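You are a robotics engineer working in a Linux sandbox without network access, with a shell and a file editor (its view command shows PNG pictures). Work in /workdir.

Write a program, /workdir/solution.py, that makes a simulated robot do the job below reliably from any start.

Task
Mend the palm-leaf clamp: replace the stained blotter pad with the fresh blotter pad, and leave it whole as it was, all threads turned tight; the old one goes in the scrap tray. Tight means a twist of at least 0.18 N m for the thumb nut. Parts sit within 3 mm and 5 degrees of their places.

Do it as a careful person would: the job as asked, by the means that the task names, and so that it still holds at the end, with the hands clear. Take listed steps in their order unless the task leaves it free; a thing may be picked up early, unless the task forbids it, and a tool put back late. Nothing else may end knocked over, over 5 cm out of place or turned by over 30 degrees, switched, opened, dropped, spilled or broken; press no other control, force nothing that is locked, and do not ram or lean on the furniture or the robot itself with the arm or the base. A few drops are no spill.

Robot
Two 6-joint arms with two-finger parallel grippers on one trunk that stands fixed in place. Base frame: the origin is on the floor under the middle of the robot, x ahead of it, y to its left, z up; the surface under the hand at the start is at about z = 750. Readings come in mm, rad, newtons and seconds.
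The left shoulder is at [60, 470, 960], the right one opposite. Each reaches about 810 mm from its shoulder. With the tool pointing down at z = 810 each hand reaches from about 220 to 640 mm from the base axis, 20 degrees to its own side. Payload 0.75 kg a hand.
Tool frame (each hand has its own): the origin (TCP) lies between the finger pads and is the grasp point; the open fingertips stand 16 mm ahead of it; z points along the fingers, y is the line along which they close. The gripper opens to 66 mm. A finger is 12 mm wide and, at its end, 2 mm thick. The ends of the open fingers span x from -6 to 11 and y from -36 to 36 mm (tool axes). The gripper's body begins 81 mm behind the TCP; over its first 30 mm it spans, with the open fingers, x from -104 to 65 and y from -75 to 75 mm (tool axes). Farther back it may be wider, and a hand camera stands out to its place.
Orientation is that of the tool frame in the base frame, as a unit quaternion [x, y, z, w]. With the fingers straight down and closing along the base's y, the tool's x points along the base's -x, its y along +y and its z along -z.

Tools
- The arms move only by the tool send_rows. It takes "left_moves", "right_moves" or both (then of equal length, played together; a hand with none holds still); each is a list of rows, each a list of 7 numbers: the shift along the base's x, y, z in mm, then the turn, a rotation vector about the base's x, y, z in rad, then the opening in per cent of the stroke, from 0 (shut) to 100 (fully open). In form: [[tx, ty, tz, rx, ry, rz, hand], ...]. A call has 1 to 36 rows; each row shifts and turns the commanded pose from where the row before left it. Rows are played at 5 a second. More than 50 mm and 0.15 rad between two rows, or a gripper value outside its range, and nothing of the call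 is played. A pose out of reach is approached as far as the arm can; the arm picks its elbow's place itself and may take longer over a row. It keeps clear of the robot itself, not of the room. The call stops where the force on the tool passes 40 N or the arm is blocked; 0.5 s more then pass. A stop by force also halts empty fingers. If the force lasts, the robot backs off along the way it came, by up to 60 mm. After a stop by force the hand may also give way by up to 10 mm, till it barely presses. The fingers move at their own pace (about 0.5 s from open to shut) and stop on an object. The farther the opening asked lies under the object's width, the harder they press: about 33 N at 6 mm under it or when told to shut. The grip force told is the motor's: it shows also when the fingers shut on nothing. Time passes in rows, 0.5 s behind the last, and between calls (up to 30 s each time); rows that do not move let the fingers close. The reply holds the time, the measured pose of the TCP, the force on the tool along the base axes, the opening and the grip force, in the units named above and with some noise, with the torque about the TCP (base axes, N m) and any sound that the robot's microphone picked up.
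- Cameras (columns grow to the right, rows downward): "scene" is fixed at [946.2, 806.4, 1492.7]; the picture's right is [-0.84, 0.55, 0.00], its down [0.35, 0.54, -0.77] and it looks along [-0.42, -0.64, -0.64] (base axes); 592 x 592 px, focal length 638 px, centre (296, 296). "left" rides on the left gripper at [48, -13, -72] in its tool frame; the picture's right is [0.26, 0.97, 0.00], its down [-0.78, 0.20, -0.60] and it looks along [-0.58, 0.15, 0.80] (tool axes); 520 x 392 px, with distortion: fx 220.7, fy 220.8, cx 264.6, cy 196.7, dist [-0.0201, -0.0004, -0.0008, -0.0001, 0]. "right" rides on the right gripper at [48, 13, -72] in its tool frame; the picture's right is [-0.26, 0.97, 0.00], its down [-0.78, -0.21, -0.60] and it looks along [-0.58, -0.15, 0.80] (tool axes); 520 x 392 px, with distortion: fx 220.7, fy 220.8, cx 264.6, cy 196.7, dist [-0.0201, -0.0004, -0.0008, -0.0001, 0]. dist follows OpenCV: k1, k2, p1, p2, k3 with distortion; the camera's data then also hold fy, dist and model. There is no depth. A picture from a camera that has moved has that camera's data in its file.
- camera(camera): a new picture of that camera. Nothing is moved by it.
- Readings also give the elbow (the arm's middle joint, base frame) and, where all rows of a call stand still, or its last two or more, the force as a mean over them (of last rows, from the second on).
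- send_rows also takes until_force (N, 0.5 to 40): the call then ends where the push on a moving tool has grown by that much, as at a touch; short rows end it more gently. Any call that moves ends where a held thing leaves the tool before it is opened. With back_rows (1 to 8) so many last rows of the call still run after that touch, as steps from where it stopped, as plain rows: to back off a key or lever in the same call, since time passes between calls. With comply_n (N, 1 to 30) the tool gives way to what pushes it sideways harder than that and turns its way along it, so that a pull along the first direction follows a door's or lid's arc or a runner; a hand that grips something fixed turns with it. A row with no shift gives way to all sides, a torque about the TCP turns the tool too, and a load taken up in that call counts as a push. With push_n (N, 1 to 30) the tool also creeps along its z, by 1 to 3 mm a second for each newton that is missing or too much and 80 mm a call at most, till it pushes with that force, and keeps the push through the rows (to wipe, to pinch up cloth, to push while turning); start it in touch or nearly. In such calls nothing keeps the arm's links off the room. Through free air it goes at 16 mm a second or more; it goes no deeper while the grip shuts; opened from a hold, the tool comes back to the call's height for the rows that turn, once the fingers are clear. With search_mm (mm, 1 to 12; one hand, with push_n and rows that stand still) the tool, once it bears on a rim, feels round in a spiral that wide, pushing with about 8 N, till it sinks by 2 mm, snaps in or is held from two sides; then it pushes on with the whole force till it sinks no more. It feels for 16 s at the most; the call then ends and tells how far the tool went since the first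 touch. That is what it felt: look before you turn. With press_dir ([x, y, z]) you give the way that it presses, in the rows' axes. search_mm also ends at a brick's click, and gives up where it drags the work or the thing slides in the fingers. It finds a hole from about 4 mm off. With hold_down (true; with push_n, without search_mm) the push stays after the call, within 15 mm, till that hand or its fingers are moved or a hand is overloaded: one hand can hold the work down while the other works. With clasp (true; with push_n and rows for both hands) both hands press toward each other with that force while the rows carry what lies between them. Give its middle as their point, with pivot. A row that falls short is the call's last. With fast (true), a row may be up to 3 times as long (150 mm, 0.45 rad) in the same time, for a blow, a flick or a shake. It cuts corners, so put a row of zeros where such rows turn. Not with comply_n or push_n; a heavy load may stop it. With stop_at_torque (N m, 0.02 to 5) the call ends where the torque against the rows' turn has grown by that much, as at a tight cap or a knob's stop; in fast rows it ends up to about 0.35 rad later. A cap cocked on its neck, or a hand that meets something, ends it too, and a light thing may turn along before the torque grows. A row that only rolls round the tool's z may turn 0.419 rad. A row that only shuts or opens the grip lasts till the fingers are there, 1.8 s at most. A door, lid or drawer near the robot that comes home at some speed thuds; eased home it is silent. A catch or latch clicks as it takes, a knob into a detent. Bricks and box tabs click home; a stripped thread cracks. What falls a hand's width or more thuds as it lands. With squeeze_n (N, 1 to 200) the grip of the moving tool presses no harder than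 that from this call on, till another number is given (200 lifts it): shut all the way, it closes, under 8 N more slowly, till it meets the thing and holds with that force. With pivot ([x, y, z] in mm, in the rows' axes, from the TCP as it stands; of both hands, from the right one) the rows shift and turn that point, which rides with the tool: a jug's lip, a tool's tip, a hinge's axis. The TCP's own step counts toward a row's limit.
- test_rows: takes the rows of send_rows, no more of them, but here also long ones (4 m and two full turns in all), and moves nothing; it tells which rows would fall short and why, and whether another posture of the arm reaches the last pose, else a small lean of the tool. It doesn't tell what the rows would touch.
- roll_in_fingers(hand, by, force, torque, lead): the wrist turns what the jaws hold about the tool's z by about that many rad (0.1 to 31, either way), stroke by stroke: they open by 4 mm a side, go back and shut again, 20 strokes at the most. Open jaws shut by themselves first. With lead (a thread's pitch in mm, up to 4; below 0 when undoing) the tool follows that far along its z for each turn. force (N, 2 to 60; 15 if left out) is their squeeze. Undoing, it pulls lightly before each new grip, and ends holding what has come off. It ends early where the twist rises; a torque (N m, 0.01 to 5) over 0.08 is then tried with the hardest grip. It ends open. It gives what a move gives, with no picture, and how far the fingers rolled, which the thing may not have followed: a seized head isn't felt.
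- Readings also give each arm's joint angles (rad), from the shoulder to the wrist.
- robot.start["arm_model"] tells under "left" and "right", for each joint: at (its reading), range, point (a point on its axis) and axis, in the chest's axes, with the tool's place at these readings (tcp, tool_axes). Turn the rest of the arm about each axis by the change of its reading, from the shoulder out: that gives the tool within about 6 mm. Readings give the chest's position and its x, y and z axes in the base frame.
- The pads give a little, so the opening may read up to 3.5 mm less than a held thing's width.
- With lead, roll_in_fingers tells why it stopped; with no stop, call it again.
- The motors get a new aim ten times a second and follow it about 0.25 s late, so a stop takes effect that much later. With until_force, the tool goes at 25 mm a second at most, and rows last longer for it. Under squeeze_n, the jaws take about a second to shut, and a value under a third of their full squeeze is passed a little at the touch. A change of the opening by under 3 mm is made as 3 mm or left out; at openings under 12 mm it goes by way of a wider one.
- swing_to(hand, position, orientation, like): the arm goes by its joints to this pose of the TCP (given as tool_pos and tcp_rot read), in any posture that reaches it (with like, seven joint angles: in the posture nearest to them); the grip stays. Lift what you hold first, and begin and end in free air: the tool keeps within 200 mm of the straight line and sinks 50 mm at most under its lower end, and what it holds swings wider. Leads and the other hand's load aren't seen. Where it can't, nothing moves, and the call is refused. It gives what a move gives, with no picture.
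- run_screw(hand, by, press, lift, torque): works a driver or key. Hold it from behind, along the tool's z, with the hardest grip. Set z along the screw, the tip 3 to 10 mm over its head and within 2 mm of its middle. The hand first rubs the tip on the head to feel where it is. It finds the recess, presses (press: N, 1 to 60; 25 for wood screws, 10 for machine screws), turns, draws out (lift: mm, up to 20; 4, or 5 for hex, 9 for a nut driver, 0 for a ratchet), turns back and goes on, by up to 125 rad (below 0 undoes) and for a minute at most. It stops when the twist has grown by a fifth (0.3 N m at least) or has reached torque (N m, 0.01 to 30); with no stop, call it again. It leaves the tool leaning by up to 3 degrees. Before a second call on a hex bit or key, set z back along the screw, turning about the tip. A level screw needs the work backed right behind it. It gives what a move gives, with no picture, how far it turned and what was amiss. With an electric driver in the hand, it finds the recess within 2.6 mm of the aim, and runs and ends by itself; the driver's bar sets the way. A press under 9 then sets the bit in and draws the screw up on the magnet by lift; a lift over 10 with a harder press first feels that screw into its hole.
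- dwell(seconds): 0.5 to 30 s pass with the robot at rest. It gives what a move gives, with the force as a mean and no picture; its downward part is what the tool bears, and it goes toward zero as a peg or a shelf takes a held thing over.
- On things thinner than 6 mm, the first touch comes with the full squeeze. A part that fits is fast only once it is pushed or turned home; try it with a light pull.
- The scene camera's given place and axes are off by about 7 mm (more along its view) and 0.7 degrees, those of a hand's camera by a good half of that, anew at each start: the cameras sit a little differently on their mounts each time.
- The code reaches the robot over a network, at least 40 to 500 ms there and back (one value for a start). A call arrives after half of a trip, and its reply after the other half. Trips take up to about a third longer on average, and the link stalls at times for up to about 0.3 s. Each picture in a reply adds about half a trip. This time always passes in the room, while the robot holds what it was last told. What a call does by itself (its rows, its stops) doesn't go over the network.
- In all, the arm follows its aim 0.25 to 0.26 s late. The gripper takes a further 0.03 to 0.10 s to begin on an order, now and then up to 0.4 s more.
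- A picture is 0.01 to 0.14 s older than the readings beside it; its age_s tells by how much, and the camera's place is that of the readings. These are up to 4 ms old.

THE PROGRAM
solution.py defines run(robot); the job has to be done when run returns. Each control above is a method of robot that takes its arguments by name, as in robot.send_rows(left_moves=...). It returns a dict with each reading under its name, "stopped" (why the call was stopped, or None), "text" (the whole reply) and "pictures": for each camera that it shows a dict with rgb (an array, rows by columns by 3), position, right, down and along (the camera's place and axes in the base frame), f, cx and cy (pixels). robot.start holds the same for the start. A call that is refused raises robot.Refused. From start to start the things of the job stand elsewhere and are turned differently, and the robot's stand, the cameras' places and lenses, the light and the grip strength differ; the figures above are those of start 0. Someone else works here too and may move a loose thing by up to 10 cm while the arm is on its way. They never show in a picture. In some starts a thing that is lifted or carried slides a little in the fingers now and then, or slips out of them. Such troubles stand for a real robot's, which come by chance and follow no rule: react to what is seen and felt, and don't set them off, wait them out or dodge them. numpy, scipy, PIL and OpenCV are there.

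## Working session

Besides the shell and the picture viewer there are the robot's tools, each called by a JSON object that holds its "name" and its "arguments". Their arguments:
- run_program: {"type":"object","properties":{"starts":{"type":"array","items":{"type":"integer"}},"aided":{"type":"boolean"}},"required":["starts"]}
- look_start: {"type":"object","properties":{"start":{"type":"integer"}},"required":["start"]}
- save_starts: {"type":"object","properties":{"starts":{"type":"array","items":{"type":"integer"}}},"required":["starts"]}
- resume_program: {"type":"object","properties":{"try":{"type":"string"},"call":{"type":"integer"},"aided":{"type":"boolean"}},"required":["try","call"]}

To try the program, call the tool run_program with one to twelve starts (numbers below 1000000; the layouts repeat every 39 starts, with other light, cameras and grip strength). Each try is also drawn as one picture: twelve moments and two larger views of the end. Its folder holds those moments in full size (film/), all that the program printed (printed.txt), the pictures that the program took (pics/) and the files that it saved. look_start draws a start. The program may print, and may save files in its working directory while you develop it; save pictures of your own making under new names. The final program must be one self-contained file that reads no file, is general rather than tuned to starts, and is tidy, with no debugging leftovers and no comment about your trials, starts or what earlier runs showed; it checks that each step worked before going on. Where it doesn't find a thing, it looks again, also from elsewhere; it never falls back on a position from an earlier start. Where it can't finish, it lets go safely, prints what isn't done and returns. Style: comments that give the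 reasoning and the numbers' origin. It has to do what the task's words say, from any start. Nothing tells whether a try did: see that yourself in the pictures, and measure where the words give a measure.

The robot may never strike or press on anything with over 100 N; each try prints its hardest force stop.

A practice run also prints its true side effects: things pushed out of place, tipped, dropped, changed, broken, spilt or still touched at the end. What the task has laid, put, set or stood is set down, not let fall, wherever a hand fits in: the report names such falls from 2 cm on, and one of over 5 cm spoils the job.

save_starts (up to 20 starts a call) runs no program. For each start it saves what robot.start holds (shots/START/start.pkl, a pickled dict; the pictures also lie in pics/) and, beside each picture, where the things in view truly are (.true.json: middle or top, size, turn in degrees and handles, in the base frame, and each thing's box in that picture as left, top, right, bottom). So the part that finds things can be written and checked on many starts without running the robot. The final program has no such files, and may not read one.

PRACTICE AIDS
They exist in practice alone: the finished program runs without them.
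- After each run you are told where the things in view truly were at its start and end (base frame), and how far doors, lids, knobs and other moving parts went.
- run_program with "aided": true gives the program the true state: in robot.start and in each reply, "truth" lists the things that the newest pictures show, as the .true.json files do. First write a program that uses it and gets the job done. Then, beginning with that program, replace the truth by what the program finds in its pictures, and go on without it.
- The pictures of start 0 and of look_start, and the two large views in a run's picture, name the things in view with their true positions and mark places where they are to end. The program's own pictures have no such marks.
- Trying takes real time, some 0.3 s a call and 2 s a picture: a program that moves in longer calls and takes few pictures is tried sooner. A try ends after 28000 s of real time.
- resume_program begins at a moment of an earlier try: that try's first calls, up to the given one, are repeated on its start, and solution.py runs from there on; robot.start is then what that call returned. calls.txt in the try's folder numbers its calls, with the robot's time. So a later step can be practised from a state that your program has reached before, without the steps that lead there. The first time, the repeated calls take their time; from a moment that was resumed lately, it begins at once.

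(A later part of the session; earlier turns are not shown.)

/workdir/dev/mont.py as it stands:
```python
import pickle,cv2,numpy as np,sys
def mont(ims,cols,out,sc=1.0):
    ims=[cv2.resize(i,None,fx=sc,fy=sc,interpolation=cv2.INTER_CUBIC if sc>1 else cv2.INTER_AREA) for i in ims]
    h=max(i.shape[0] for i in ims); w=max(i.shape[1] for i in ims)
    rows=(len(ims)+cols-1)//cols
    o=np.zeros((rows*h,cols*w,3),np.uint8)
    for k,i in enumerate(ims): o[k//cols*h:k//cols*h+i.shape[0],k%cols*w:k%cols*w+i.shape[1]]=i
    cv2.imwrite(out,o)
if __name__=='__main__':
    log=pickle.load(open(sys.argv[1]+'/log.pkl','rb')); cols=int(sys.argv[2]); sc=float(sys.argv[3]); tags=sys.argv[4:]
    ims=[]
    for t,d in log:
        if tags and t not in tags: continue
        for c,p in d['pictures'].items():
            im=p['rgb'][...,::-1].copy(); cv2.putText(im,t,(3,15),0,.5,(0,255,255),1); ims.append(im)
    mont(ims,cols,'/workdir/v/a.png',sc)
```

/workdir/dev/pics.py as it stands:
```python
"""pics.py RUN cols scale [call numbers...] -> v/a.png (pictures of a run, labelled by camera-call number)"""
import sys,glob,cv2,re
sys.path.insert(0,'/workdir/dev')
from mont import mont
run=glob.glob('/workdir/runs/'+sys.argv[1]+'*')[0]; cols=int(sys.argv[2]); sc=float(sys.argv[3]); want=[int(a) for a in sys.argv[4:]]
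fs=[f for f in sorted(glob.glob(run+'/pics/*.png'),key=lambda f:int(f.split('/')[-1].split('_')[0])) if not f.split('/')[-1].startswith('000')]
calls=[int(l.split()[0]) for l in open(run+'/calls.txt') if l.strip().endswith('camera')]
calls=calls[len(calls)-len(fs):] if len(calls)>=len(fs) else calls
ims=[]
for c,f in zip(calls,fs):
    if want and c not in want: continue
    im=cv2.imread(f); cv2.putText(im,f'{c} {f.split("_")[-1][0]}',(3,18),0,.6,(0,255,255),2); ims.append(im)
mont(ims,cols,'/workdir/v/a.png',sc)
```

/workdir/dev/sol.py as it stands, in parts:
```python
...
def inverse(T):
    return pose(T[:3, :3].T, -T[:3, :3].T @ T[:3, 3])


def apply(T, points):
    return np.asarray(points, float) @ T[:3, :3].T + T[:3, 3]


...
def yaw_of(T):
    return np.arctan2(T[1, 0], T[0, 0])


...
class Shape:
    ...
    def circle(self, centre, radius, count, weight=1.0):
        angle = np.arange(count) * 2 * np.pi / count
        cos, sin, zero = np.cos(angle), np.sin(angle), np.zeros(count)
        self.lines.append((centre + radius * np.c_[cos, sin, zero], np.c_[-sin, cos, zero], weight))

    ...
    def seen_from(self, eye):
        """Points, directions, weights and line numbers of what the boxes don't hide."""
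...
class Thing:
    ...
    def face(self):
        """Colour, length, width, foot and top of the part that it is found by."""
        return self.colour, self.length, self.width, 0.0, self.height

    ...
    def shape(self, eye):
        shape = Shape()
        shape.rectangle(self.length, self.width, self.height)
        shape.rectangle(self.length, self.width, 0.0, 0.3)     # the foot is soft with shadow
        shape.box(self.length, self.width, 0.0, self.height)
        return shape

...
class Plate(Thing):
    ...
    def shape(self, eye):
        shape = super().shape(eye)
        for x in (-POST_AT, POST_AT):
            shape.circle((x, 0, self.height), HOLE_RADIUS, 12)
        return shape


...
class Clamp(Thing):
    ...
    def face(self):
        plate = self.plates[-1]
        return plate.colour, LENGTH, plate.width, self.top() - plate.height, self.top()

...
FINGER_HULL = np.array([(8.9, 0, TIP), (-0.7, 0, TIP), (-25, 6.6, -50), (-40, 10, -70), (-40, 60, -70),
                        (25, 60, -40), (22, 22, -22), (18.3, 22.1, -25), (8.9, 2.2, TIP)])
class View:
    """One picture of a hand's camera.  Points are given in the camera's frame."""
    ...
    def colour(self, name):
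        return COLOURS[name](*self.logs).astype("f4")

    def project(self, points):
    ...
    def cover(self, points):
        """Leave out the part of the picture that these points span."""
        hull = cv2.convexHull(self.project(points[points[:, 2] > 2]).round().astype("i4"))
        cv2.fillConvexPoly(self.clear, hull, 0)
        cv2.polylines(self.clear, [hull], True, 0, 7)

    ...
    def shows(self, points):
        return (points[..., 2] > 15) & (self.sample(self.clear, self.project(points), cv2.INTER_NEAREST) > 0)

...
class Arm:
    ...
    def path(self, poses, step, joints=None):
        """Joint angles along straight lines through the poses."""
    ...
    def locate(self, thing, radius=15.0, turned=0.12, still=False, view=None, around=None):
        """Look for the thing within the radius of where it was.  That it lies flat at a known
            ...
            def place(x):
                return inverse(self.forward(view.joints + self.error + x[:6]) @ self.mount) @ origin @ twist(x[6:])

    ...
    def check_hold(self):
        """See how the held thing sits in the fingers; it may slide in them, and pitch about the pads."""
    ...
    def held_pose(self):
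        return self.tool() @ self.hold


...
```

{"name": "run_program", "arguments": {"starts": [0], "aided": true}}

```text
start 0: the program crashed; ended at 667 s after 308 calls; force stops 0; side effects: none; picture: runs/017_start0/film.png
truly, at the start (base frame, mm): blotter pad middle [410.0, 65.0, 770.0], turned -90.0 degrees; dark leaf bundle middle [410.0, 65.0, 781.0], turned -90.0 degrees; fresh blotter pad middle [494.0, -174.0, 755.0], turned -91.0 degrees; pale leaf bundle middle [410.0, 65.0, 804.0], turned -90.0 degrees; blotter pad middle [410.0, 65.0, 816.0], turned -90.0 degrees; clamp board middle [410.0, 65.0, 829.0], turned -90.0 degrees; thumb nut middle [410.0, 130.0, 845.0], turned -90.0 degrees; thumb nut middle [410.0, 0.0, 845.0], turned -90.0 degrees; stained blotter pad middle [410.0, 65.0, 793.0], turned -90.0 degrees; scrap top [380.0, -275.0, 754.0], turned -90.0 degrees; clamp bed middle [410.0, 65.0, 797.0], turned -90.0 degrees; leaflet middle [428.0, 453.0, 883.0], turned -91.0 degrees; scrap tray middle [380.0, -275.0, 761.0], turned -90.0 degrees; fanned book middle [680.0, -12.0, 853.0], turned -71.0 degrees; toppled book middle [718.0, 175.0, 765.0], turned -174.0 degrees
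truly, at the end (base frame, mm): blotter pad middle [409.0, 67.0, 770.0], turned -90.0 degrees; dark leaf bundle middle [409.0, 67.0, 781.0], turned -90.0 degrees; fresh blotter pad middle [494.0, -174.0, 755.0], turned -91.0 degrees; pale leaf bundle middle [245.0, 226.0, 782.0], turned -91.0 degrees; blotter pad middle [246.0, 225.0, 771.0], turned -90.0 degrees; clamp board middle [246.0, 224.0, 758.0], turned -90.0 degrees; thumb nut middle [310.0, 125.0, 758.0], turned 157.0 degrees; thumb nut middle [310.0, 70.0, 758.0], turned -156.0 degrees; stained blotter pad middle [409.0, 67.0, 793.0], turned -90.0 degrees; scrap top [380.0, -275.0, 754.0], turned -90.0 degrees; clamp bed middle [410.0, 67.0, 797.0], turned -90.0 degrees; scrap tray middle [380.0, -275.0, 761.0], turned -90.0 degrees; fanned book middle [680.0, -12.0, 853.0], turned -71.0 degrees; toppled book middle [718.0, 175.0, 765.0], turned -174.0 degrees; leaflet middle [428.0, 453.0, 883.0], turned -91.0 degrees
 [ 0.65  0.34 -0.7   0.14  1.77 -0.26] 0.1s
     down 14 [-0.3 -0.5 -0.7] [ 0.1  0.2 -0.2] F [-0.6, 0.9, 4.1] r 516
  #294 hold pale bundle [(116, 1.0)] gap 49.2 moved [-4.2 -0.1  0.5] [0.4 0.1 0.1] at [400.8  64.6 862.4] tilt [ 0.9 -0.3] true [409.0, 68.0, 862.0] -90.0 0
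#294 t=638.6 set_down ['left']
  #296 hold pale bundle [(116, 1.0)] gap 49.2 moved [ 0.1 -0.   0.1] [-0. -0.  0.] at [243.2 217.1 816.7] tilt [-0.3  0.5] true [249.0, 220.0, 817.0] -91.0 1
     down 0 [ 0.2 -5.9 -0.4] [-0.4  0.   0.3] F [-0.2, -0.1, 2.8] r 290
     down 0 [ 1.5 -2.3 -0.2] [-0.4 -0.3 -0.2] F [0.7, -0.8, 2.3] r 290
     down 0 [ 0.1 -0.2  1.2] [ 0.  -0.2 -0.2] F [0.7, -0.7, 2.9] r 290
     down 13 [-0.8 -0.2  1.2] [-0.2 -0.2 -0. ] F [1.4, 0.0, 8.3] r 290
  #305 see l pale bundle  [(126, 0.99)] OK [239.1 225.  776. ] 89.5 true [245.0, 226.0, 782.0] -91.0 0 err [ 0.65  0.28 -0.57  0.19  1.64 -0.27] 0.0s
#305 t=660.7 take_plate ['left', 'stained pad']
  #307 see l clamp  [] FAIL [400.2  67.8 750. ] 90.3 true [410.0, 67.0, 797.0] -90.0 0 err [ 0.65  0.28 -0.57  0.19  1.64 -0.27] 0.0s
  #308 see l clamp  [(81, 0.55)] FAIL [400.2  67.8 750. ] 90.3 true [410.0, 67.0, 797.0] -90.0 0 err [ 0.65  0.28 -0.57  0.19  1.64 -0.27] 0.2s
END 665.9
Traceback (most recent call last):
  File "solution.py", line 1251, in run
    try: _run(_Rob(robot))
         ~~~~^^^^^^^^^^^^^
  File "solution.py", line 1172, in run
    Job(robot).mend()
    ~~~~~~~~~~~~~~~^^
  File "solution.py", line 1152, in mend
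    self.take_plate(self.worker, self.stained)
    ~~~~~~~~~~~~~~~^^^^^^^^^^^^^^^^^^^^^^^^^^^
  File "solution.py", line 1240, in g
    print(f"#{_S['n']} t={_S.get('t')} {name}",[getattr(x,'name','') for x in a if hasattr(x,'name')]); r=f(self,*a,**k)
                                                                                                          ~^^^^^^^^^^^^^
  File "solution.py", line 933, in take_plate
    self.close_in(arm, self.clamp if stacked else plate, hover, 1.0)
    ~~~~~~~~~~~~~^^^^^^^^^^^^^^^^^^^^^^^^^^^^^^^^^^^^^^^^^^^^^^^^^^^
  File "solution.py", line 895, in close_in
    self.see(arm, thing)
    ~~~~~~~~^^^^^^^^^^^^
  File "solution.py", line 884, in see
    raise Mishap(f"the {thing.name} isn't where it was")
<run_path>.Mishap: the clamp isn't where it was
```

```bash
cd /workdir; sed -n 18,400p runs/017_start0/printed.txt | cut -c1-190 | head -150
```

```text
#23 t=39.1 unscrew ['left', 'left nut']
  #25 see l left nut  [(60, 1.0)] OK [406.3 126.1 837.1] -0.0 true [410.0, 130.0, 845.0] -90.0 0 err [ 0.47  0.49 -0.96  0.    1.46 -0.45] 0.0s
     down 0 [ 1.4 -0.   1.2] [-0.2 -0.2  0. ] F [0.3, -0.7, 3.7] r 499
     down 0 [ 0.9 -0.3 -0. ] [ 0.1 -0.1  0.1] F [0.9, -1.7, 2.8] r 499
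     down 0 [-0.6 -0.4 -0.4] [0.  0.2 0.2] F [0.7, -0.4, 2.4] r 499
  #29 see l left nut  [(60, 1.0)] OK [406.4 125.9 837.2] -0.0 true [410.0, 130.0, 845.0] -90.0 0 err [ 0.46  0.49 -0.96 -0.    1.46 -0.45] 0.0s
     down 6 [0.4 0.5 1.1] [-0.1 -0.2 -0.3] F [1.1, -1.2, 2.4] r 499
     sweep [-1.9 -0.6  1.3] [ 0.1  0.1 -0.8] F [-2.3, 0.7, -0.6] Mz -0.04 gap 27.1
     sweep [-0.2  0.8  1.1] [0.1 0.  0.1] F [-2.6, 2.1, -1.7] Mz -0.05 gap 50.2
     sweep [-0.9 -0.6  1.5] [ 0.   0.  -0.8] F [3.4, -3.5, 4.4] Mz -0.06 gap 27.1
     sweep [1.3 1.2 1.1] [ 0.1 -0.2  0.2] F [2.2, -1.4, -0.5] Mz -0.09 gap 50.2
  #40 see l left nut  [(60, 1.0)] OK [406.2 126.1 838. ] -0.0 true [410.0, 130.0, 846.0] -93.0 0 err [ 0.48  0.5  -0.96 -0.01  1.45 -0.44] 0.0s
     sweep [-3.8 -0.9  1.5] [ 0.1  0.5 -1.3] F [-1.3, 1.3, 3.2] Mz -0.06 gap 25.1
     sweep [ 0.1 -0.7  1.1] [-0.3 -0.1  0.2] F [-0.5, 0.8, -0.4] Mz 0.02 gap 49.2
     sweep [-2.1 -0.7  1.5] [ 0.1  0.1 -1.2] F [-2.6, 0.7, 1.9] Mz -0.05 gap 25.1
     sweep [0.6 0.3 1.1] [ 0.  -0.1 -0.2] F [2.2, -2.5, 0.7] Mz -0.02 gap 50.2
  #49 see l left nut  [(60, 1.0)] OK [406.1 126.2 838.8] -0.0 true [410.0, 130.0, 847.0] -113.0 0 err [ 0.5   0.51 -0.96 -0.01  1.45 -0.41] 0.0s
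     sweep [-2.1 -0.7  1.5] [ 0.1  0.2 -0.7] F [0.4, -0.8, 3.4] Mz -0.07 gap 25.1
     sweep [-0.8 -0.5  0.8] [ 0.   0.1 -0.2] F [2.5, -2.4, -0.7] Mz -0.03 gap 49.2
     sweep [-1.1 -0.5  1.2] [ 0.   0.1 -0.6] F [-4.8, 5.0, -0.3] Mz -0.01 gap 25.1
     sweep [ 0.6 -1.1  0.6] [-0.2 -0.2  0.1] F [3.0, -2.8, 0.4] Mz -0.03 gap 50.2
  #58 see l left nut  [(60, 1.0)] OK [406.  126.3 839.4] -0.0 true [410.0, 131.0, 848.0] -113.0 0 err [ 0.52  0.53 -0.96 -0.01  1.45 -0.38] 0.0s
     sweep [-1.9 -0.9  1.1] [ 0.1  0.3 -0.9] F [2.2, -2.3, 4.0] Mz -0.04 gap 25.1
     sweep [-0.  -0.2 -0.4] [ 0.  -0.1 -0.1] F [4.7, -4.4, 0.2] Mz 0.06 gap 49.2
     sweep [-1.7 -0.7  0.1] [ 0.   0.1 -0.7] F [-4.6, 3.3, 0.1] Mz -0.06 gap 25.1
     sweep [-0.3  1.5  0.1] [0.4 0.1 0.1] F [-1.5, 1.5, -0.9] Mz -0.03 gap 50.2
  #67 see l left nut  [(60, 1.0)] OK [405.8 126.5 840.4] -0.0 true [410.0, 131.0, 849.0] -114.0 0 err [ 0.55  0.55 -0.96 -0.01  1.45 -0.34] 0.0s
     sweep [-1.3 -0.5  0.7] [ 0.   0.3 -0.9] F [-1.5, 1.3, 1.8] Mz -0.08 gap 25.1
     sweep [-0.1 -0.3 -0. ] [-0.1  0.2  0.3] F [-0.9, 0.9, -0.6] Mz 0.04 gap 49.2
     sweep [-1.9 -0.4  0.3] [ 0.   0.4 -0.9] F [-1.9, 1.5, 1.0] Mz -0.03 gap 25.1
     sweep [ 0.   0.4 -0.6] [ 0.   0.2 -0.2] F [0.7, -0.9, -0.8] Mz 0.01 gap 50.2
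  #76 see l left nut  [(60, 1.0)] OK [405.4 126.7 841.1] -0.0 true [410.0, 131.0, 850.0] -115.0 0 err [ 0.58  0.58 -0.96 -0.02  1.45 -0.28] 0.0s
     sweep [-1.3 -0.6 -0.2] [-0.   0.2 -0.6] F [4.6, -4.9, 2.3] Mz 0.01 gap 25.1
     sweep [ 0.3  0.2 -0.5] [-0.2 -0.1 -0.2] F [-2.1, 2.8, -1.7] Mz -0.02 gap 49.2
     sweep [-1.6 -0.7  0. ] [ 0.1  0.2 -0.4] F [1.5, -2.4, -0.5] Mz 0.01 gap 25.1
  #85 hold left nut [(33, 0.82)] gap 25.1 moved [-1.  -0.6 -0.6] [ 0.  0. -0.] at [402.9 127.5 865.1] tilt [ 1.  -0.8] true [409.0, 133.0, 866.0] -113.0 2
#85 t=161.6 set_down ['left']
  #87 hold left nut [(38, 0.95)] gap 25.1 moved [-0.2 -0.2  0.5] [ 0.3 -0.1  0. ] at [302.5 120.8 787.8] tilt [-0.3 -0.1] true [308.0, 125.0, 787.0] 157.0 1
     down 0 [ 0.4 -1.1 -1.4] [ 0.  -0.  -0.1] F [1.0, -1.1, 3.0] r 428
     down 13 [-0.7  0.3  0.4] [-0.1 -0.  -0.1] F [0.2, -0.3, 8.5] r 428
  #94 see l left nut  [(60, 1.0)] OK [304.2 121.6 750.3] -89.7 true [310.0, 125.0, 758.0] 157.0 0 err [ 0.58  0.58 -0.96 -0.02  1.45 -0.28] 0.0s
#94 t=179.8 free_spot ['right nut']
   -> [305.  65.]
#94 t=179.8 unscrew ['left', 'right nut']
  #96 see l right nut  [(60, 1.0)] OK [401.9  -0.7 837.3] 0.0 true [410.0, 1.0, 845.0] -90.0 0 err [ 0.58  0.58 -0.96 -0.03  1.45 -0.28] 0.0s
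     down 0 [-0.4 -0.5 -2. ] [ 0.3 -0.1 -0.3] F [-2.6, 3.2, 2.4] r 577
     down 0 [ 0.7 -1.  -1.1] [-0.3  0.3  0.3] F [1.8, -1.4, 3.1] r 577
     down 0 [-1.   0.4  1. ] [-0.1 -0.3 -0.2] F [1.2, -0.2, 3.4] r 577
     down 0 [ 0.   1.5 -1.3] [ 0.2  0.3 -0.2] F [-4.1, 4.1, 1.9] r 577
     down 0 [ 1.4 -1.   1.5] [-0.3  0.   0.1] F [1.7, -1.3, 3.2] r 577
     down 0 [-1.2 -0.3 -2.6] [0.1 0.2 0.3] F [2.2, -4.3, 2.2] r 577
  #103 see l right nut  [(60, 1.0)] OK [402.3  -1.6 836.5] 0.0 true [410.0, 1.0, 845.0] -90.0 0 err [ 0.58  0.57 -0.95 -0.04  1.45 -0.28] 0.0s
     down 0 [-0.2  0.8 -0. ] [ 0.2 -0.2 -0.1] F [-5.4, 6.9, 0.2] r 578
     down 0 [0.5 0.2 2.4] [-0.1 -0.1 -0. ] F [-0.2, 1.2, 2.1] r 578
     down 0 [ 0.2 -0.4 -0.4] [0.1 0.3 0.1] F [-1.1, 0.4, 3.2] r 578
  #107 see l right nut  [(60, 1.0)] OK [402.3  -1.6 836.5] 0.0 true [410.0, 1.0, 845.0] -90.0 0 err [ 0.58  0.56 -0.93 -0.06  1.46 -0.27] 0.0s
     down 6 [0.5 0.7 1. ] [-0.1 -0.3 -0.2] F [0.8, -2.1, 2.9] r 578
     sweep [-2.4 -0.4 -1.6] [ 0.3  0.4 -0.4] F [-5.2, 7.3, -0.2] Mz -0.01 gap 25.7
     sweep [-0.5 -0.3  0.7] [-0.2  0.1 -0.2] F [-8.9, 12.3, -0.7] Mz 0.01 gap 49.8
     sweep [-2.  -0.8  0.8] [-0.1 -0.1 -0.6] F [-8.2, 11.9, -0.3] Mz -0.09 gap 25.4
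     sweep [-0.1 -0.2 -0.5] [-0.  -0.1  0.2] F [-9.9, 11.8, -1.0] Mz 0.02 gap 49.2
     sweep [-0.9 -0.9 -0.5] [ 0.  -0.1 -0.6] F [-9.3, 12.7, 0.4] Mz -0.07 gap 25.1
     sweep [-0.8  0.1  1. ] [ 0. -0. -0.] F [-9.5, 11.5, 0.1] Mz 0.04 gap 49.2
     sweep [-1.4 -0.8  1.1] [-0.1 -0.1 -0.6] F [-6.1, 9.2, -0.5] Mz -0.07 gap 25.1
     sweep [-0.6 -0.1 -0.1] [ 0.1  0.1 -0. ] F [-10.2, 10.9, 0.2] Mz 0.02 gap 50.2
  #126 see l right nut  [(60, 1.0)] OK [402.4  -1.4 837.2] 0.0 true [410.0, 1.0, 846.0] -79.0 0 err [ 0.59  0.56 -0.92 -0.07  1.47 -0.25] 0.0s
     sweep [-1.3 -1.   0.4] [-0.2 -0.1 -0.5] F [-7.3, 9.2, 0.4] Mz -0.04 gap 25.1
     sweep [-1.1  0.3  0.4] [ 0.1 -0.2  0. ] F [-9.2, 11.6, -0.3] Mz 0.0 gap 49.2
     sweep [-1.9 -1.   0.6] [-0.3  0.1 -0.7] F [-8.7, 11.8, 1.4] Mz -0.08 gap 25.1
     sweep [-0.6  0.4 -0.7] [0.1 0.1 0.1] F [-9.2, 10.8, -1.9] Mz -0.01 gap 50.2
     sweep [-1.9 -0.8 -0.8] [-0.   0.2 -0.7] F [-8.8, 11.9, -0.5] Mz -0.07 gap 25.1
     sweep [-0.5  0.5 -0.4] [ 0.1  0.1 -0.2] F [-8.6, 11.6, -0.5] Mz 0.02 gap 49.2
     sweep [-2.2 -0.9 -0.1] [-0.1 -0.1 -0.7] F [-8.4, 11.9, 0.3] Mz -0.03 gap 25.1
     sweep [-1.5 -0.2  0.4] [ 0.2  0.  -0.2] F [-9.7, 11.8, -0.4] Mz 0.04 gap 50.2
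  #143 see l right nut  [(60, 1.0)] OK [402.2  -1.4 838. ] 0.0 true [410.0, 1.0, 847.0] -77.0 0 err [ 0.59  0.58 -0.92 -0.09  1.48 -0.23] 0.0s
     sweep [-1.3 -1.1  0.5] [-0.3 -0.2 -0.5] F [-7.5, 11.2, 0.5] Mz -0.03 gap 25.1
     sweep [-0.8 -0.1  0. ] [-0.2  0.   0.1] F [-6.1, 7.5, -0.1] Mz 0.03 gap 49.2
     sweep [-1.2 -1.  -0. ] [-0.  -0.1 -0.4] F [-7.2, 11.3, 0.3] Mz -0.11 gap 25.1
     sweep [-1.2  0.1  0.1] [ 0.1 -0.   0.1] F [-9.0, 11.6, -0.2] Mz 0.03 gap 50.2
     sweep [-1.8 -1.1  0. ] [ 0.   0.2 -0.6] F [-7.6, 9.9, 0.8] Mz -0.04 gap 25.1
     sweep [-0.9 -0.1 -0.4] [ 0.2  0.  -0.2] F [-9.3, 12.0, 0.8] Mz -0.01 gap 49.2
     sweep [-1.3 -1.1 -0. ] [-0.3 -0.2 -0.5] F [-8.7, 12.3, 0.2] Mz -0.03 gap 25.1
     sweep [-0.8 -0.4 -0.6] [-0.1  0.1  0.1] F [-9.5, 12.1, 0.7] Mz 0.01 gap 50.2
  #160 see l right nut  [(60, 1.0)] OK [402.1  -1.4 838.8] 0.0 true [410.0, 1.0, 848.0] -77.0 0 err [ 0.6   0.6  -0.92 -0.1   1.48 -0.23] 0.0s
     sweep [-1.  -1.1 -0.2] [-0.1 -0.1 -0.5] F [-7.1, 10.2, 0.4] Mz -0.06 gap 25.1
     sweep [ 0.5  0.5 -0. ] [0.1 0.1 0.1] F [-9.7, 12.3, -0.1] Mz 0.0 gap 49.2
     sweep [-1.5 -1.   0.1] [-0.  -0.3 -0.4] F [-8.4, 9.8, -0.4] Mz -0.07 gap 25.1
     sweep [-1.7 -0.6  0.3] [ 0.2 -0.1  0.1] F [-9.7, 12.0, -1.0] Mz 0.02 gap 50.2
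     sweep [-0.4 -1.1  0.6] [-0.2 -0.  -0.6] F [-5.7, 8.3, 0.6] Mz -0.05 gap 25.1
     sweep [-0.2  0.2  0.7] [ 0.2 -0.1  0. ] F [-9.6, 12.3, -1.3] Mz 0.02 gap 49.2
     sweep [-1.4 -1.   0.5] [-0.2 -0.  -0.5] F [-8.9, 12.5, 0.1] Mz -0.06 gap 25.1
     sweep [-0.7  0.1 -0.4] [0.1 0.1 0. ] F [-9.9, 11.3, -0.8] Mz 0.02 gap 50.2
  #177 see l right nut  [(60, 1.0)] OK [402.   -1.4 839.5] 0.0 true [410.0, 1.0, 849.0] -77.0 0 err [ 0.61  0.63 -0.93 -0.12  1.49 -0.22] 0.0s
     sweep [-1.4 -1.1 -0.1] [-0.2 -0.  -0.6] F [-4.9, 8.6, 0.1] Mz -0.07 gap 25.1
     sweep [-0.6  0.4  1.2] [-0.1  0.1 -0.3] F [-10.2, 11.3, -0.5] Mz 0.03 gap 49.2
     sweep [-1.5 -1.1  1.3] [-0.2  0.1 -0.3] F [-8.6, 13.8, 2.1] Mz -0.05 gap 25.1
     sweep [-0.9 -0.2 -0. ] [-0.  -0.2  0.1] F [-9.5, 11.1, -1.3] Mz 0.04 gap 50.2
     sweep [-1.  -1.1  0.1] [-0.1 -0.2 -0.5] F [-8.2, 11.6, -0.8] Mz -0.07 gap 25.1
     sweep [-0.6 -0.7 -0.3] [-0.   0.   0.2] F [-8.8, 12.5, 0.0] Mz -0.01 gap 49.2
     sweep [-0.7 -1.2  0.2] [-0.2 -0.2 -0.6] F [-6.7, 9.2, -0.1] Mz -0.04 gap 25.1
     sweep [-0.8  0.4  0.1] [-0.2  0.2 -0. ] F [-10.2, 12.3, -0.8] Mz 0.04 gap 50.2
  #194 see l right nut  [(60, 1.0)] OK [402.2  -1.7 840.3] -0.0 true [410.0, 1.0, 850.0] -77.0 0 err [ 0.63  0.67 -0.95 -0.12  1.49 -0.22] 0.0s
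     sweep [-1.8 -0.3  0.2] [-0.   0.1 -0.4] F [-7.1, 8.8, 0.1] Mz -0.03 gap 25.1
     sweep [-1.6 -1.3 -0.2] [ 0.1 -0.1 -0.3] F [-7.4, 9.2, -0.3] Mz -0.01 gap 49.2
     sweep [-0.2 -0.8 -0.1] [-0.4  0.1 -0.1] F [-8.4, 11.0, -0.4] Mz -0.02 gap 25.1
     sweep [-0.8  0.4  0.2] [-0.1  0.2  0.1] F [-9.7, 11.7, -1.0] Mz 0.0 gap 50.2
     sweep [-0.7 -0.7  0.3] [-0.2  0.1 -0. ] F [-8.2, 13.1, -0.2] Mz -0.02 gap 25.1
     sweep [-0.9 -1.  -0.5] [ 0.3 -0.1 -0. ] F [-9.2, 12.3, -0.9] Mz 0.02 gap 49.2
     sweep [-0.7 -0.5 -0.1] [-0.1  0.2 -0.2] F [-8.5, 12.2, -0.1] Mz -0.01 gap 25.1
     sweep [-0.4  0.6  0.1] [ 0.  0. -0.] F [-8.9, 10.7, -1.2] Mz 0.01 gap 50.2
  #212 see l right nut  [(60, 1.0)] OK [402.   -1.3 840.1] -0.0 true [410.0, 2.0, 850.0] -75.0 0 err [ 0.64  0.71 -0.96 -0.14  1.5  -0.21] 0.0s
     sweep [-1.4 -1.3  1.3] [-0.1 -0.  -0.1] F [-3.6, 6.4, 1.5] Mz 0.0 gap 25.1
     sweep [-0.9  0.2 -0.6] [ 0.1 -0.1  0.3] F [-9.7, 12.4, -0.6] Mz 0.0 gap 49.2
     sweep [-1.6 -1.4 -0.2] [-0.   0.1 -0.4] F [-4.9, 6.1, 0.9] Mz 0.02 gap 25.1
     sweep [-0.  -0.4  0.6] [-0.1  0.  -0.3] F [-5.3, 7.5, -0.1] Mz -0.03 gap 50.2
     sweep [-1.3 -1.1  0.3] [-0.2  0.1 -0.3] F [-9.4, 12.9, 0.0] Mz -0.02 gap 25.1
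     sweep [0.4 0.  0.3] [-0.3  0.   0.1] F [-9.3, 11.3, 0.2] Mz 0.0 gap 49.2
     sweep [-1.  -1.4  0.2] [-0.1 -0.  -0.1] F [-8.6, 12.8, -0.3] Mz -0.02 gap 25.1
  #229 hold right nut [(38, 0.95)] gap 25.1 moved [-0.  -1.5 -1.3] [-0.1  0.3  0. ] at [401.8  -2.4 861.7] tilt [ 0.5 -0.3] true [410.0, 2.0, 864.0] -75.0 0
#229 t=508.1 set_down ['left']
  #231 hold right nut [(39, 0.97)] gap 25.1 moved [-0.1 -0.1  0.4] [ 0.  -0.1 -0. ] at [308.5  58.9 785.3] tilt [-0.2  0.3] true [315.0, 63.0, 786.0] -156.0 0
     down 0 [ 1.6 -4.6  4.9] [-0.4 -0.7  0.1] F [1.6, -0.3, 3.0] r 455
     down 0 [-0.1 -1.1  0.7] [-0.4  0.1  0.1] F [0.5, -1.7, 2.6] r 455
     down 13 [-1.1 -0.6  0.7] [ 0.  -0.   0.1] F [1.6, -1.2, 2.3] r 455
  #239 see l right nut  [(60, 1.0)] OK [302.7  66.5 749.7] -80.8 true [310.0, 70.0, 758.0] -156.0 0 err [ 0.64  0.7  -0.96 -0.15  1.5  -0.21] 0.0s
#239 t=528.4 take_plate ['left', 'board']
  #241 see l clamp  [(104, 1.0)] OK [402.2  63.6 750. ] 90.2 true [410.0, 66.0, 797.0] -90.0 0 err [ 0.65  0.6  -1.13 -0.15  1.57 -0.18] 0.0s
     down 0 [-1.5 -0.6 -0. ] [ 0.1 -0.1  0.4] F [1.7, -1.0, 3.1] r 525
     down 0 [-1.1  1.1 -0.7] [-0.   0.2 -0.1] F [-0.1, 0.1, 3.6] r 525
     down 0 [-0.3  0.2  0.1] [ 0.1 -0.1  0. ] F [-0.3, -0.4, 3.2] r 525
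  #245 see l clamp  [(102, 1.0)] OK [402.5  62.2 750. ] 90.2 true [410.0, 66.0, 797.0] -90.0 0 err [ 0.64  0.52 -1.08 -0.14  1.54 -0.2 ] 0.0s
     down 17 [-0.6 -0.6  0.8] [-0.1 -0.2  0. ] F [0.9, -0.2, 3.5] r 526
  #250 hold board [(106, 0.93)] gap 53.5 moved [-0.1 -0.   0.3] [-0.3  0.   0.1] at [402.5  62.8 864.3] tilt [ 0.  -0.3] true [408.0, 68.0, 864.0] -90.0 1
#250 t=549.4 set_down ['left']
  #252 hold board [(113, 0.99)] gap 53.5 moved [ 0.4 -0.1  0. ] [ 0.4  0.1 -0. ] at [246.6 214.5 789.2] tilt [0.1 0.6] true [249.0, 220.0, 789.0] -90.0 0
     down 0 [-2.7 -1.3 -0.3] [ 0.   0.  -0.6] F [1.6, -0.2, 1.8] r 295
     down 0 [-0.2 -0.4 -0.9] [ 0.2 -0.1  0.1] F [0.9, -1.3, 1.9] r 295
     down 13 [-1.7 -1.2  0.4] [-0.1  0.2  0.1] F [0.2, 0.0, 4.4] r 295
  #260 see l board  [(126, 1.0)] OK [243.  219.3 750. ] 89.9 true [246.0, 224.0, 758.0] -90.0 0 err [ 0.64  0.55 -1.17 -0.15  1.6  -0.18] 0.0s
#260 t=569.3 take_plate ['left', 'top pad']
  #262 see l clamp  [(140, 0.77)] OK [402.2  70.4 750. ] 90.1 true [410.0, 66.0, 797.0] -90.0 0 err [ 0.65  0.76 -1.33 -0.07  1.77 -0.17] 0.1s
     down 0 [-0.4 -4.1  2.1] [-0.5 -0.5 -1.3] F [0.5, -1.3, 3.1] r 517
     down 0 [-0.5 -1.7  0.4] [-0.  -0.1 -0.3] F [1.2, -1.7, 3.4] r 517
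     down 0 [ 0.6 -0.5  0. ] [-0.2 -0.1 -0. ] F [0.6, -1.0, 3.5] r 517
  #266 see l clamp  [(112, 0.61)] OK [402.2  69.4 750. ] 90.2 true [410.0, 66.0, 797.0] -90.0 0 err [ 0.68  0.74 -1.32 -0.09  1.8  -0.16] 0.1s
     down 11 [ 0.   0.3 -0.2] [-0.   0.1 -0.1] F [0.1, -1.0, 3.8] r 518
  #271 hold top pad [(92, 0.78)] gap 48.8 moved [-5.4 -0.1  0.3] [ 0.   0.1 -0. ] at [402.1  64.5 861.5] tilt [ 0.4 -0.5] true [408.0, 68.0, 861.0] -90.0 1
#271 t=592.0 set_down ['left']
  #273 hold top pad [(114, 0.96)] gap 48.8 moved [-1.3  0.  -0.1] [-0.  -0.2  0. ] at [245.5 211.3 805.4] tilt [-0.6  0.2] true [248.0, 217.0, 806.0] -91.0 1
     down 0 [ 2.6 -2.2 -0.6] [-0.3 -0.3  0.6] F [1.0, -1.2, 3.7] r 290
```

```bash
cd /workdir && cat > dev/rp.py <<'E'
"""Replay of logged sightings with the present dev/sol.py.  rp.py RUN cols scale n1 n2 ... (no n: all, text only)"""
import sys,glob,pickle,cv2,numpy as np
sys.path.insert(0,'/workdir/dev')
import sol
from sol import *
from mont import mont
np.set_printoptions(precision=2,suppress=True,linewidth=200)
def load(run):
    return pickle.load(open(glob.glob('/workdir/runs/'+run+'*')[0]+'/log.pkl','rb'))
def picture(e):
    p=dict(e['pic']); p['rgb']=cv2.imdecode(p['rgb'],1); return p
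def setup(e):
    arm,thing=pickle.loads(e['state'])
    view=View(picture(e),e['joints'],e['gap'])
    for side in (-1, 1):
        view.cover(apply(inverse(arm.mount), (FINGER_HULL + (0, view.gap / 2, 0)) * (1, side, 1)))
    return arm,thing,view
M=[]
_m=sol.match
def match(view,thing,place,x,prior,*a,**k):
    r=_m(view,thing,place,x,prior,*a,**k); M.append((place(x),place(r[0]),int(r[2]),round(float(r[3]),2))); return r
sol.match=match
def draw(view,thing,Ts,k=2,colour=False):
    im=view.rgb[...,::-1].astype('u1')
    if colour: im=cv2.cvtColor((255*view.colour(thing.face()[0])).astype('u1'),8)
    im=cv2.resize(im,None,fx=k,fy=k,interpolation=cv2.INTER_CUBIC)
    for T,c in Ts:
        eye=inverse(T)[:3,3]; p=thing.shape(eye).seen_from(eye)[0]; p=apply(T,p); p=p[view.shows(p)]
        for u in (view.project(p)+.5)*k-.5: cv2.circle(im,tuple((u*4).round().astype(int)),3,c,-1,cv2.LINE_AA,2)
    return im
def replay(e):
    arm,thing,view=setup(e); M.clear()
    if e['kind']=='locate':
        ok=arm.locate(thing,*e['args'],view=view,around=e['around']); P=thing.pose
    else:
        arm.view=lambda:view
        try: arm.check_hold(); ok=True
        except Mishap: ok=False
        P=arm.held_pose()
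    return arm,thing,view,ok,P
if __name__=='__main__':
    log=load(sys.argv[1]); want=[a for a in sys.argv[4:]]; ims=[]
    for e in log:
        if want and str(e['n']) not in want and str(e['n'])+'c' not in want: continue
        arm,thing,view,ok,P=replay(e)
        print(e['n'],e['kind'],thing.name,ok,[m[2:] for m in M],*([] if P is None else [P[:3,3].round(1),round(np.degrees(yaw_of(P)),1)]))
        if want:
            Ts=[(M[0][1],(0,255,0) if ok else (0,0,255))] if M else []
            im=draw(view,thing,Ts); cv2.putText(im,str(e['n']),(5,30),0,1,(0,255,255),2); ims.append(im)
            if str(e['n'])+'c' in want: ims.append(draw(view,thing,Ts,colour=True))
    if want: mont(ims,int(sys.argv[2]),'/workdir/v/a.png',float(sys.argv[3])/2)
E
python dev/rp.py 017 2 1.6 262c 266 287 307c; sed -n 168,400p runs/017_start0/printed.txt | cut -c1-190 | head -30
```

```text
262 locate clamp True [(140, 0.77)] [402.2  70.4 750. ] 90.1
266 locate clamp True [(112, 0.61)] [402.2  69.4 750. ] 90.2
287 locate clamp True [(130, 0.68)] [400.3  68.5 750. ] 90.3
307 locate clamp False [] [400.2  67.8 750. ] 90.3
     down 0 [ 1.3 -1.4 -0.6] [-0.   0.1  0.1] F [0.9, 0.6, 3.6] r 290
     down 0 [-0.5 -0.8  1.1] [ 0.1 -0.1  0.1] F [0.6, -0.6, 2.8] r 290
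     down 13 [0.4 0.3 0.8] [-0.3 -0.1  0.1] F [-1.1, 1.3, 14.4] r 290
  #282 see l top pad  [(112, 0.88)] OK [241.2 224.  766. ] 89.7 true [246.0, 225.0, 771.0] -90.0 0 err [ 0.68  0.58 -0.86 -0.08  1.62 -0.23] 0.0s
#282 t=614.4 take_plate ['left', 'pale bundle']
  #284 see l clamp  [(167, 0.81)] OK [400.5  65.2 750. ] 90.1 true [410.0, 66.0, 797.0] -90.0 0 err [ 0.66  0.48 -0.79 -0.02  1.66 -0.26] 0.0s
     down 0 [-0.1 -1.6  0.6] [-0.4 -0.4 -0.9] F [0.6, -0.4, 3.8] r 518
     down 0 [ 0.1 -0.4  0.5] [-0.2 -0.  -0.1] F [0.9, -1.1, 2.2] r 518
  #287 see l clamp  [(130, 0.68)] OK [400.3  68.5 750. ] 90.3 true [410.0, 66.0, 797.0] -90.0 0 err [ 0.66  0.38 -0.72  0.07  1.71 -0.25] 0.1s
     down 0 [ 0.1 -0.1  0.3] [ 0.2 -0.2 -0.3] F [0.6, -1.3, 3.0] r 516
  #289 see l clamp  [(135, 0.7)] OK [400.2  67.8 750. ] 90.3 true [410.0, 66.0, 797.0] -90.0 0 err [ 0.65  0.34 -0.7   0.14  1.77 -0.26] 0.1s
     down 14 [-0.3 -0.5 -0.7] [ 0.1  0.2 -0.2] F [-0.6, 0.9, 4.1] r 516
  #294 hold pale bundle [(116, 1.0)] gap 49.2 moved [-4.2 -0.1  0.5] [0.4 0.1 0.1] at [400.8  64.6 862.4] tilt [ 0.9 -0.3] true [409.0, 68.0, 862.0] -90.0 0
#294 t=638.6 set_down ['left']
  #296 hold pale bundle [(116, 1.0)] gap 49.2 moved [ 0.1 -0.   0.1] [-0. -0.  0.] at [243.2 217.1 816.7] tilt [-0.3  0.5] true [249.0, 220.0, 817.0] -91.0 1
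     down 0 [ 0.2 -5.9 -0.4] [-0.4  0.   0.3] F [-0.2, -0.1, 2.8] r 290
     down 0 [ 1.5 -2.3 -0.2] [-0.4 -0.3 -0.2] F [0.7, -0.8, 2.3] r 290
     down 0 [ 0.1 -0.2  1.2] [ 0.  -0.2 -0.2] F [0.7, -0.7, 2.9] r 290
     down 13 [-0.8 -0.2  1.2] [-0.2 -0.2 -0. ] F [1.4, 0.0, 8.3] r 290
  #305 see l pale bundle  [(126, 0.99)] OK [239.1 225.  776. ] 89.5 true [245.0, 226.0, 782.0] -91.0 0 err [ 0.65  0.28 -0.57  0.19  1.64 -0.27] 0.0s
#305 t=660.7 take_plate ['left', 'stained pad']
  #307 see l clamp  [] FAIL [400.2  67.8 750. ] 90.3 true [410.0, 67.0, 797.0] -90.0 0 err [ 0.65  0.28 -0.57  0.19  1.64 -0.27] 0.0s
  #308 see l clamp  [(81, 0.55)] FAIL [400.2  67.8 750. ] 90.3 true [410.0, 67.0, 797.0] -90.0 0 err [ 0.65  0.28 -0.57  0.19  1.64 -0.27] 0.2s
END 665.9
Traceback (most recent call last):
  File "solution.py", line 1251, in run
```

View /workdir/v/a.png

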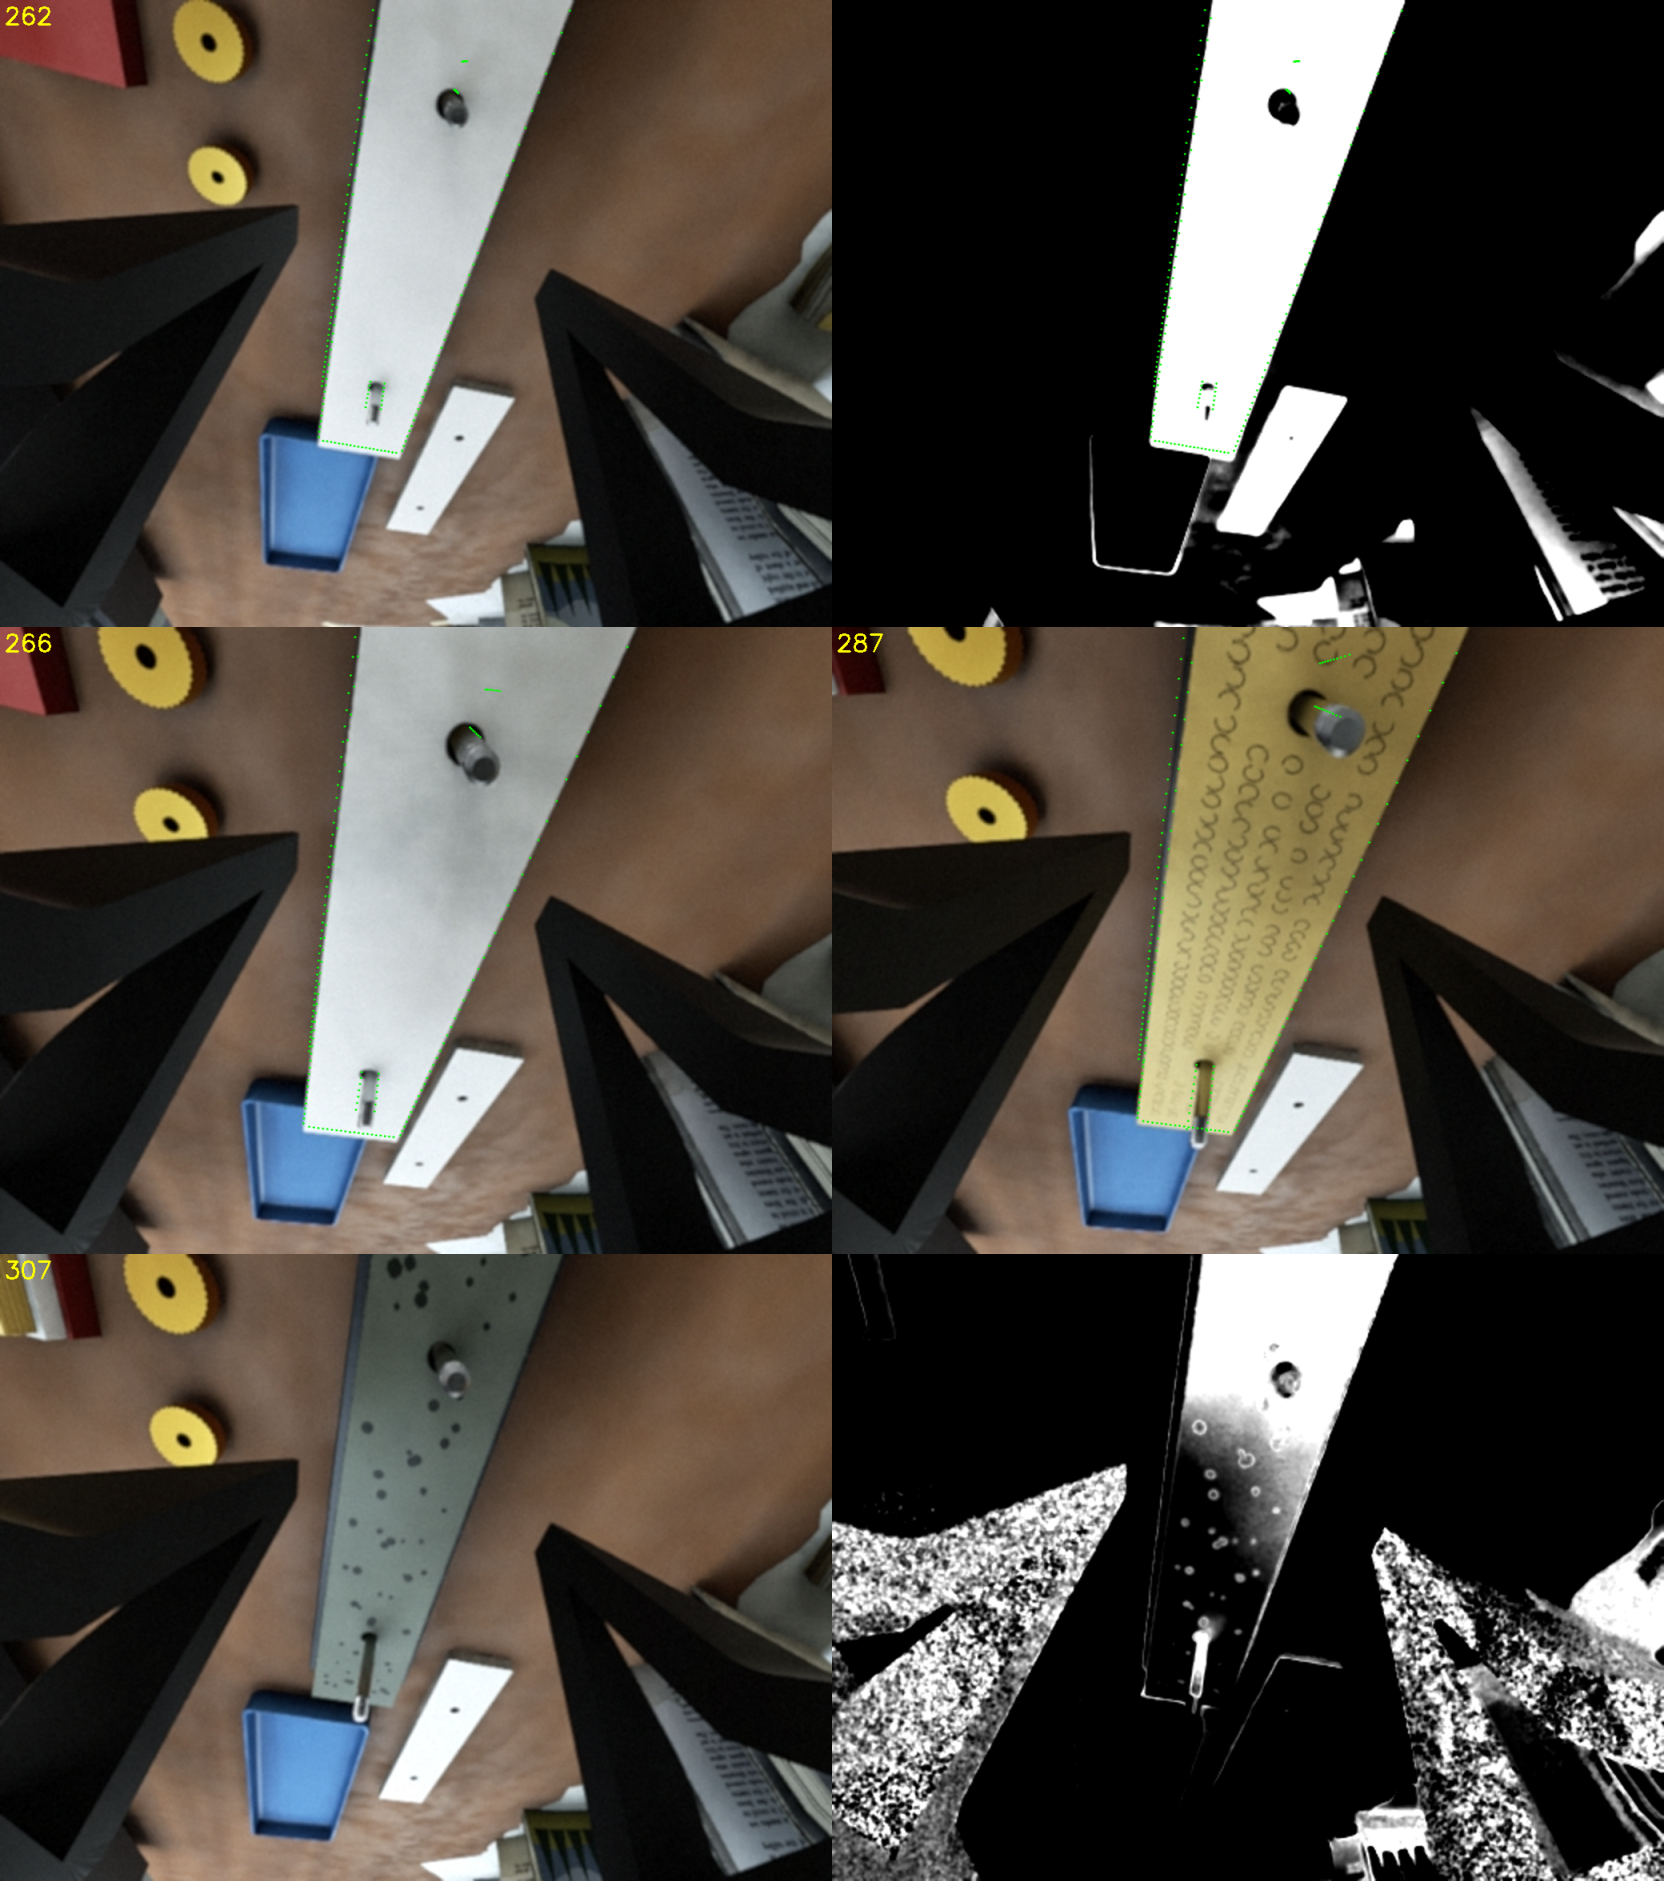

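```bash
cd /workdir && cat > /tmp/z.py <<'E'
import sys; sys.path.insert(0,'/workdir/dev')
from rp import *
log={e['n']:e for e in load('017')}
ims=[]
for n,c1,c2 in [(262,(283,67),(235,250)),(266,(297,82),(230,295)),(287,(308,60),(232,297)),(307,(281,73),(228,265))]:
    im=picture(log[n])['rgb'][...,::-1]
    for c in (c1,c2): ims.append(cv2.resize(im[max(c[1]-40,0):c[1]+40,c[0]-40:c[0]+40],None,fx=5,fy=5,interpolation=cv2.INTER_CUBIC))
mont(ims,4,'v/a.png')
a,t,v=setup(log[307])
for nm,(x,y) in dict(g1=(290,30),g2=(260,130),g3=(230,230),tab=(400,100),tab2=(130,160),bed=(222,60),pad=(280,290)).items(): print(nm,[round(float(l[y-2:y+3,x-2:x+3].mean()),2) for l in v.logs])
a,t,v=setup(log[287])
for nm,(x,y) in dict(y1=(300,120),y2=(260,130),y3=(240,260),tab=(400,100),tab2=(130,160)).items(): print(nm,[round(float(l[y-2:y+3,x-2:x+3].mean()),2) for l in v.logs])
E
python /tmp/z.py
```

```text
g1 [-0.1, -0.11, 4.31]
g2 [-0.12, -0.01, 4.38]
g3 [-0.12, -0.01, 4.6]
tab [0.25, -0.24, 4.53]
tab2 [0.0, -0.03, 3.15]
bed [-0.13, 0.05, 4.31]
pad [-0.02, 0.0, 5.57]
y1 [0.13, -0.5, 4.53]
y2 [0.1, -0.47, 4.82]
y3 [0.06, -0.34, 5.16]
tab [0.27, -0.28, 4.21]
tab2 [0.07, -0.23, 3.26]
```

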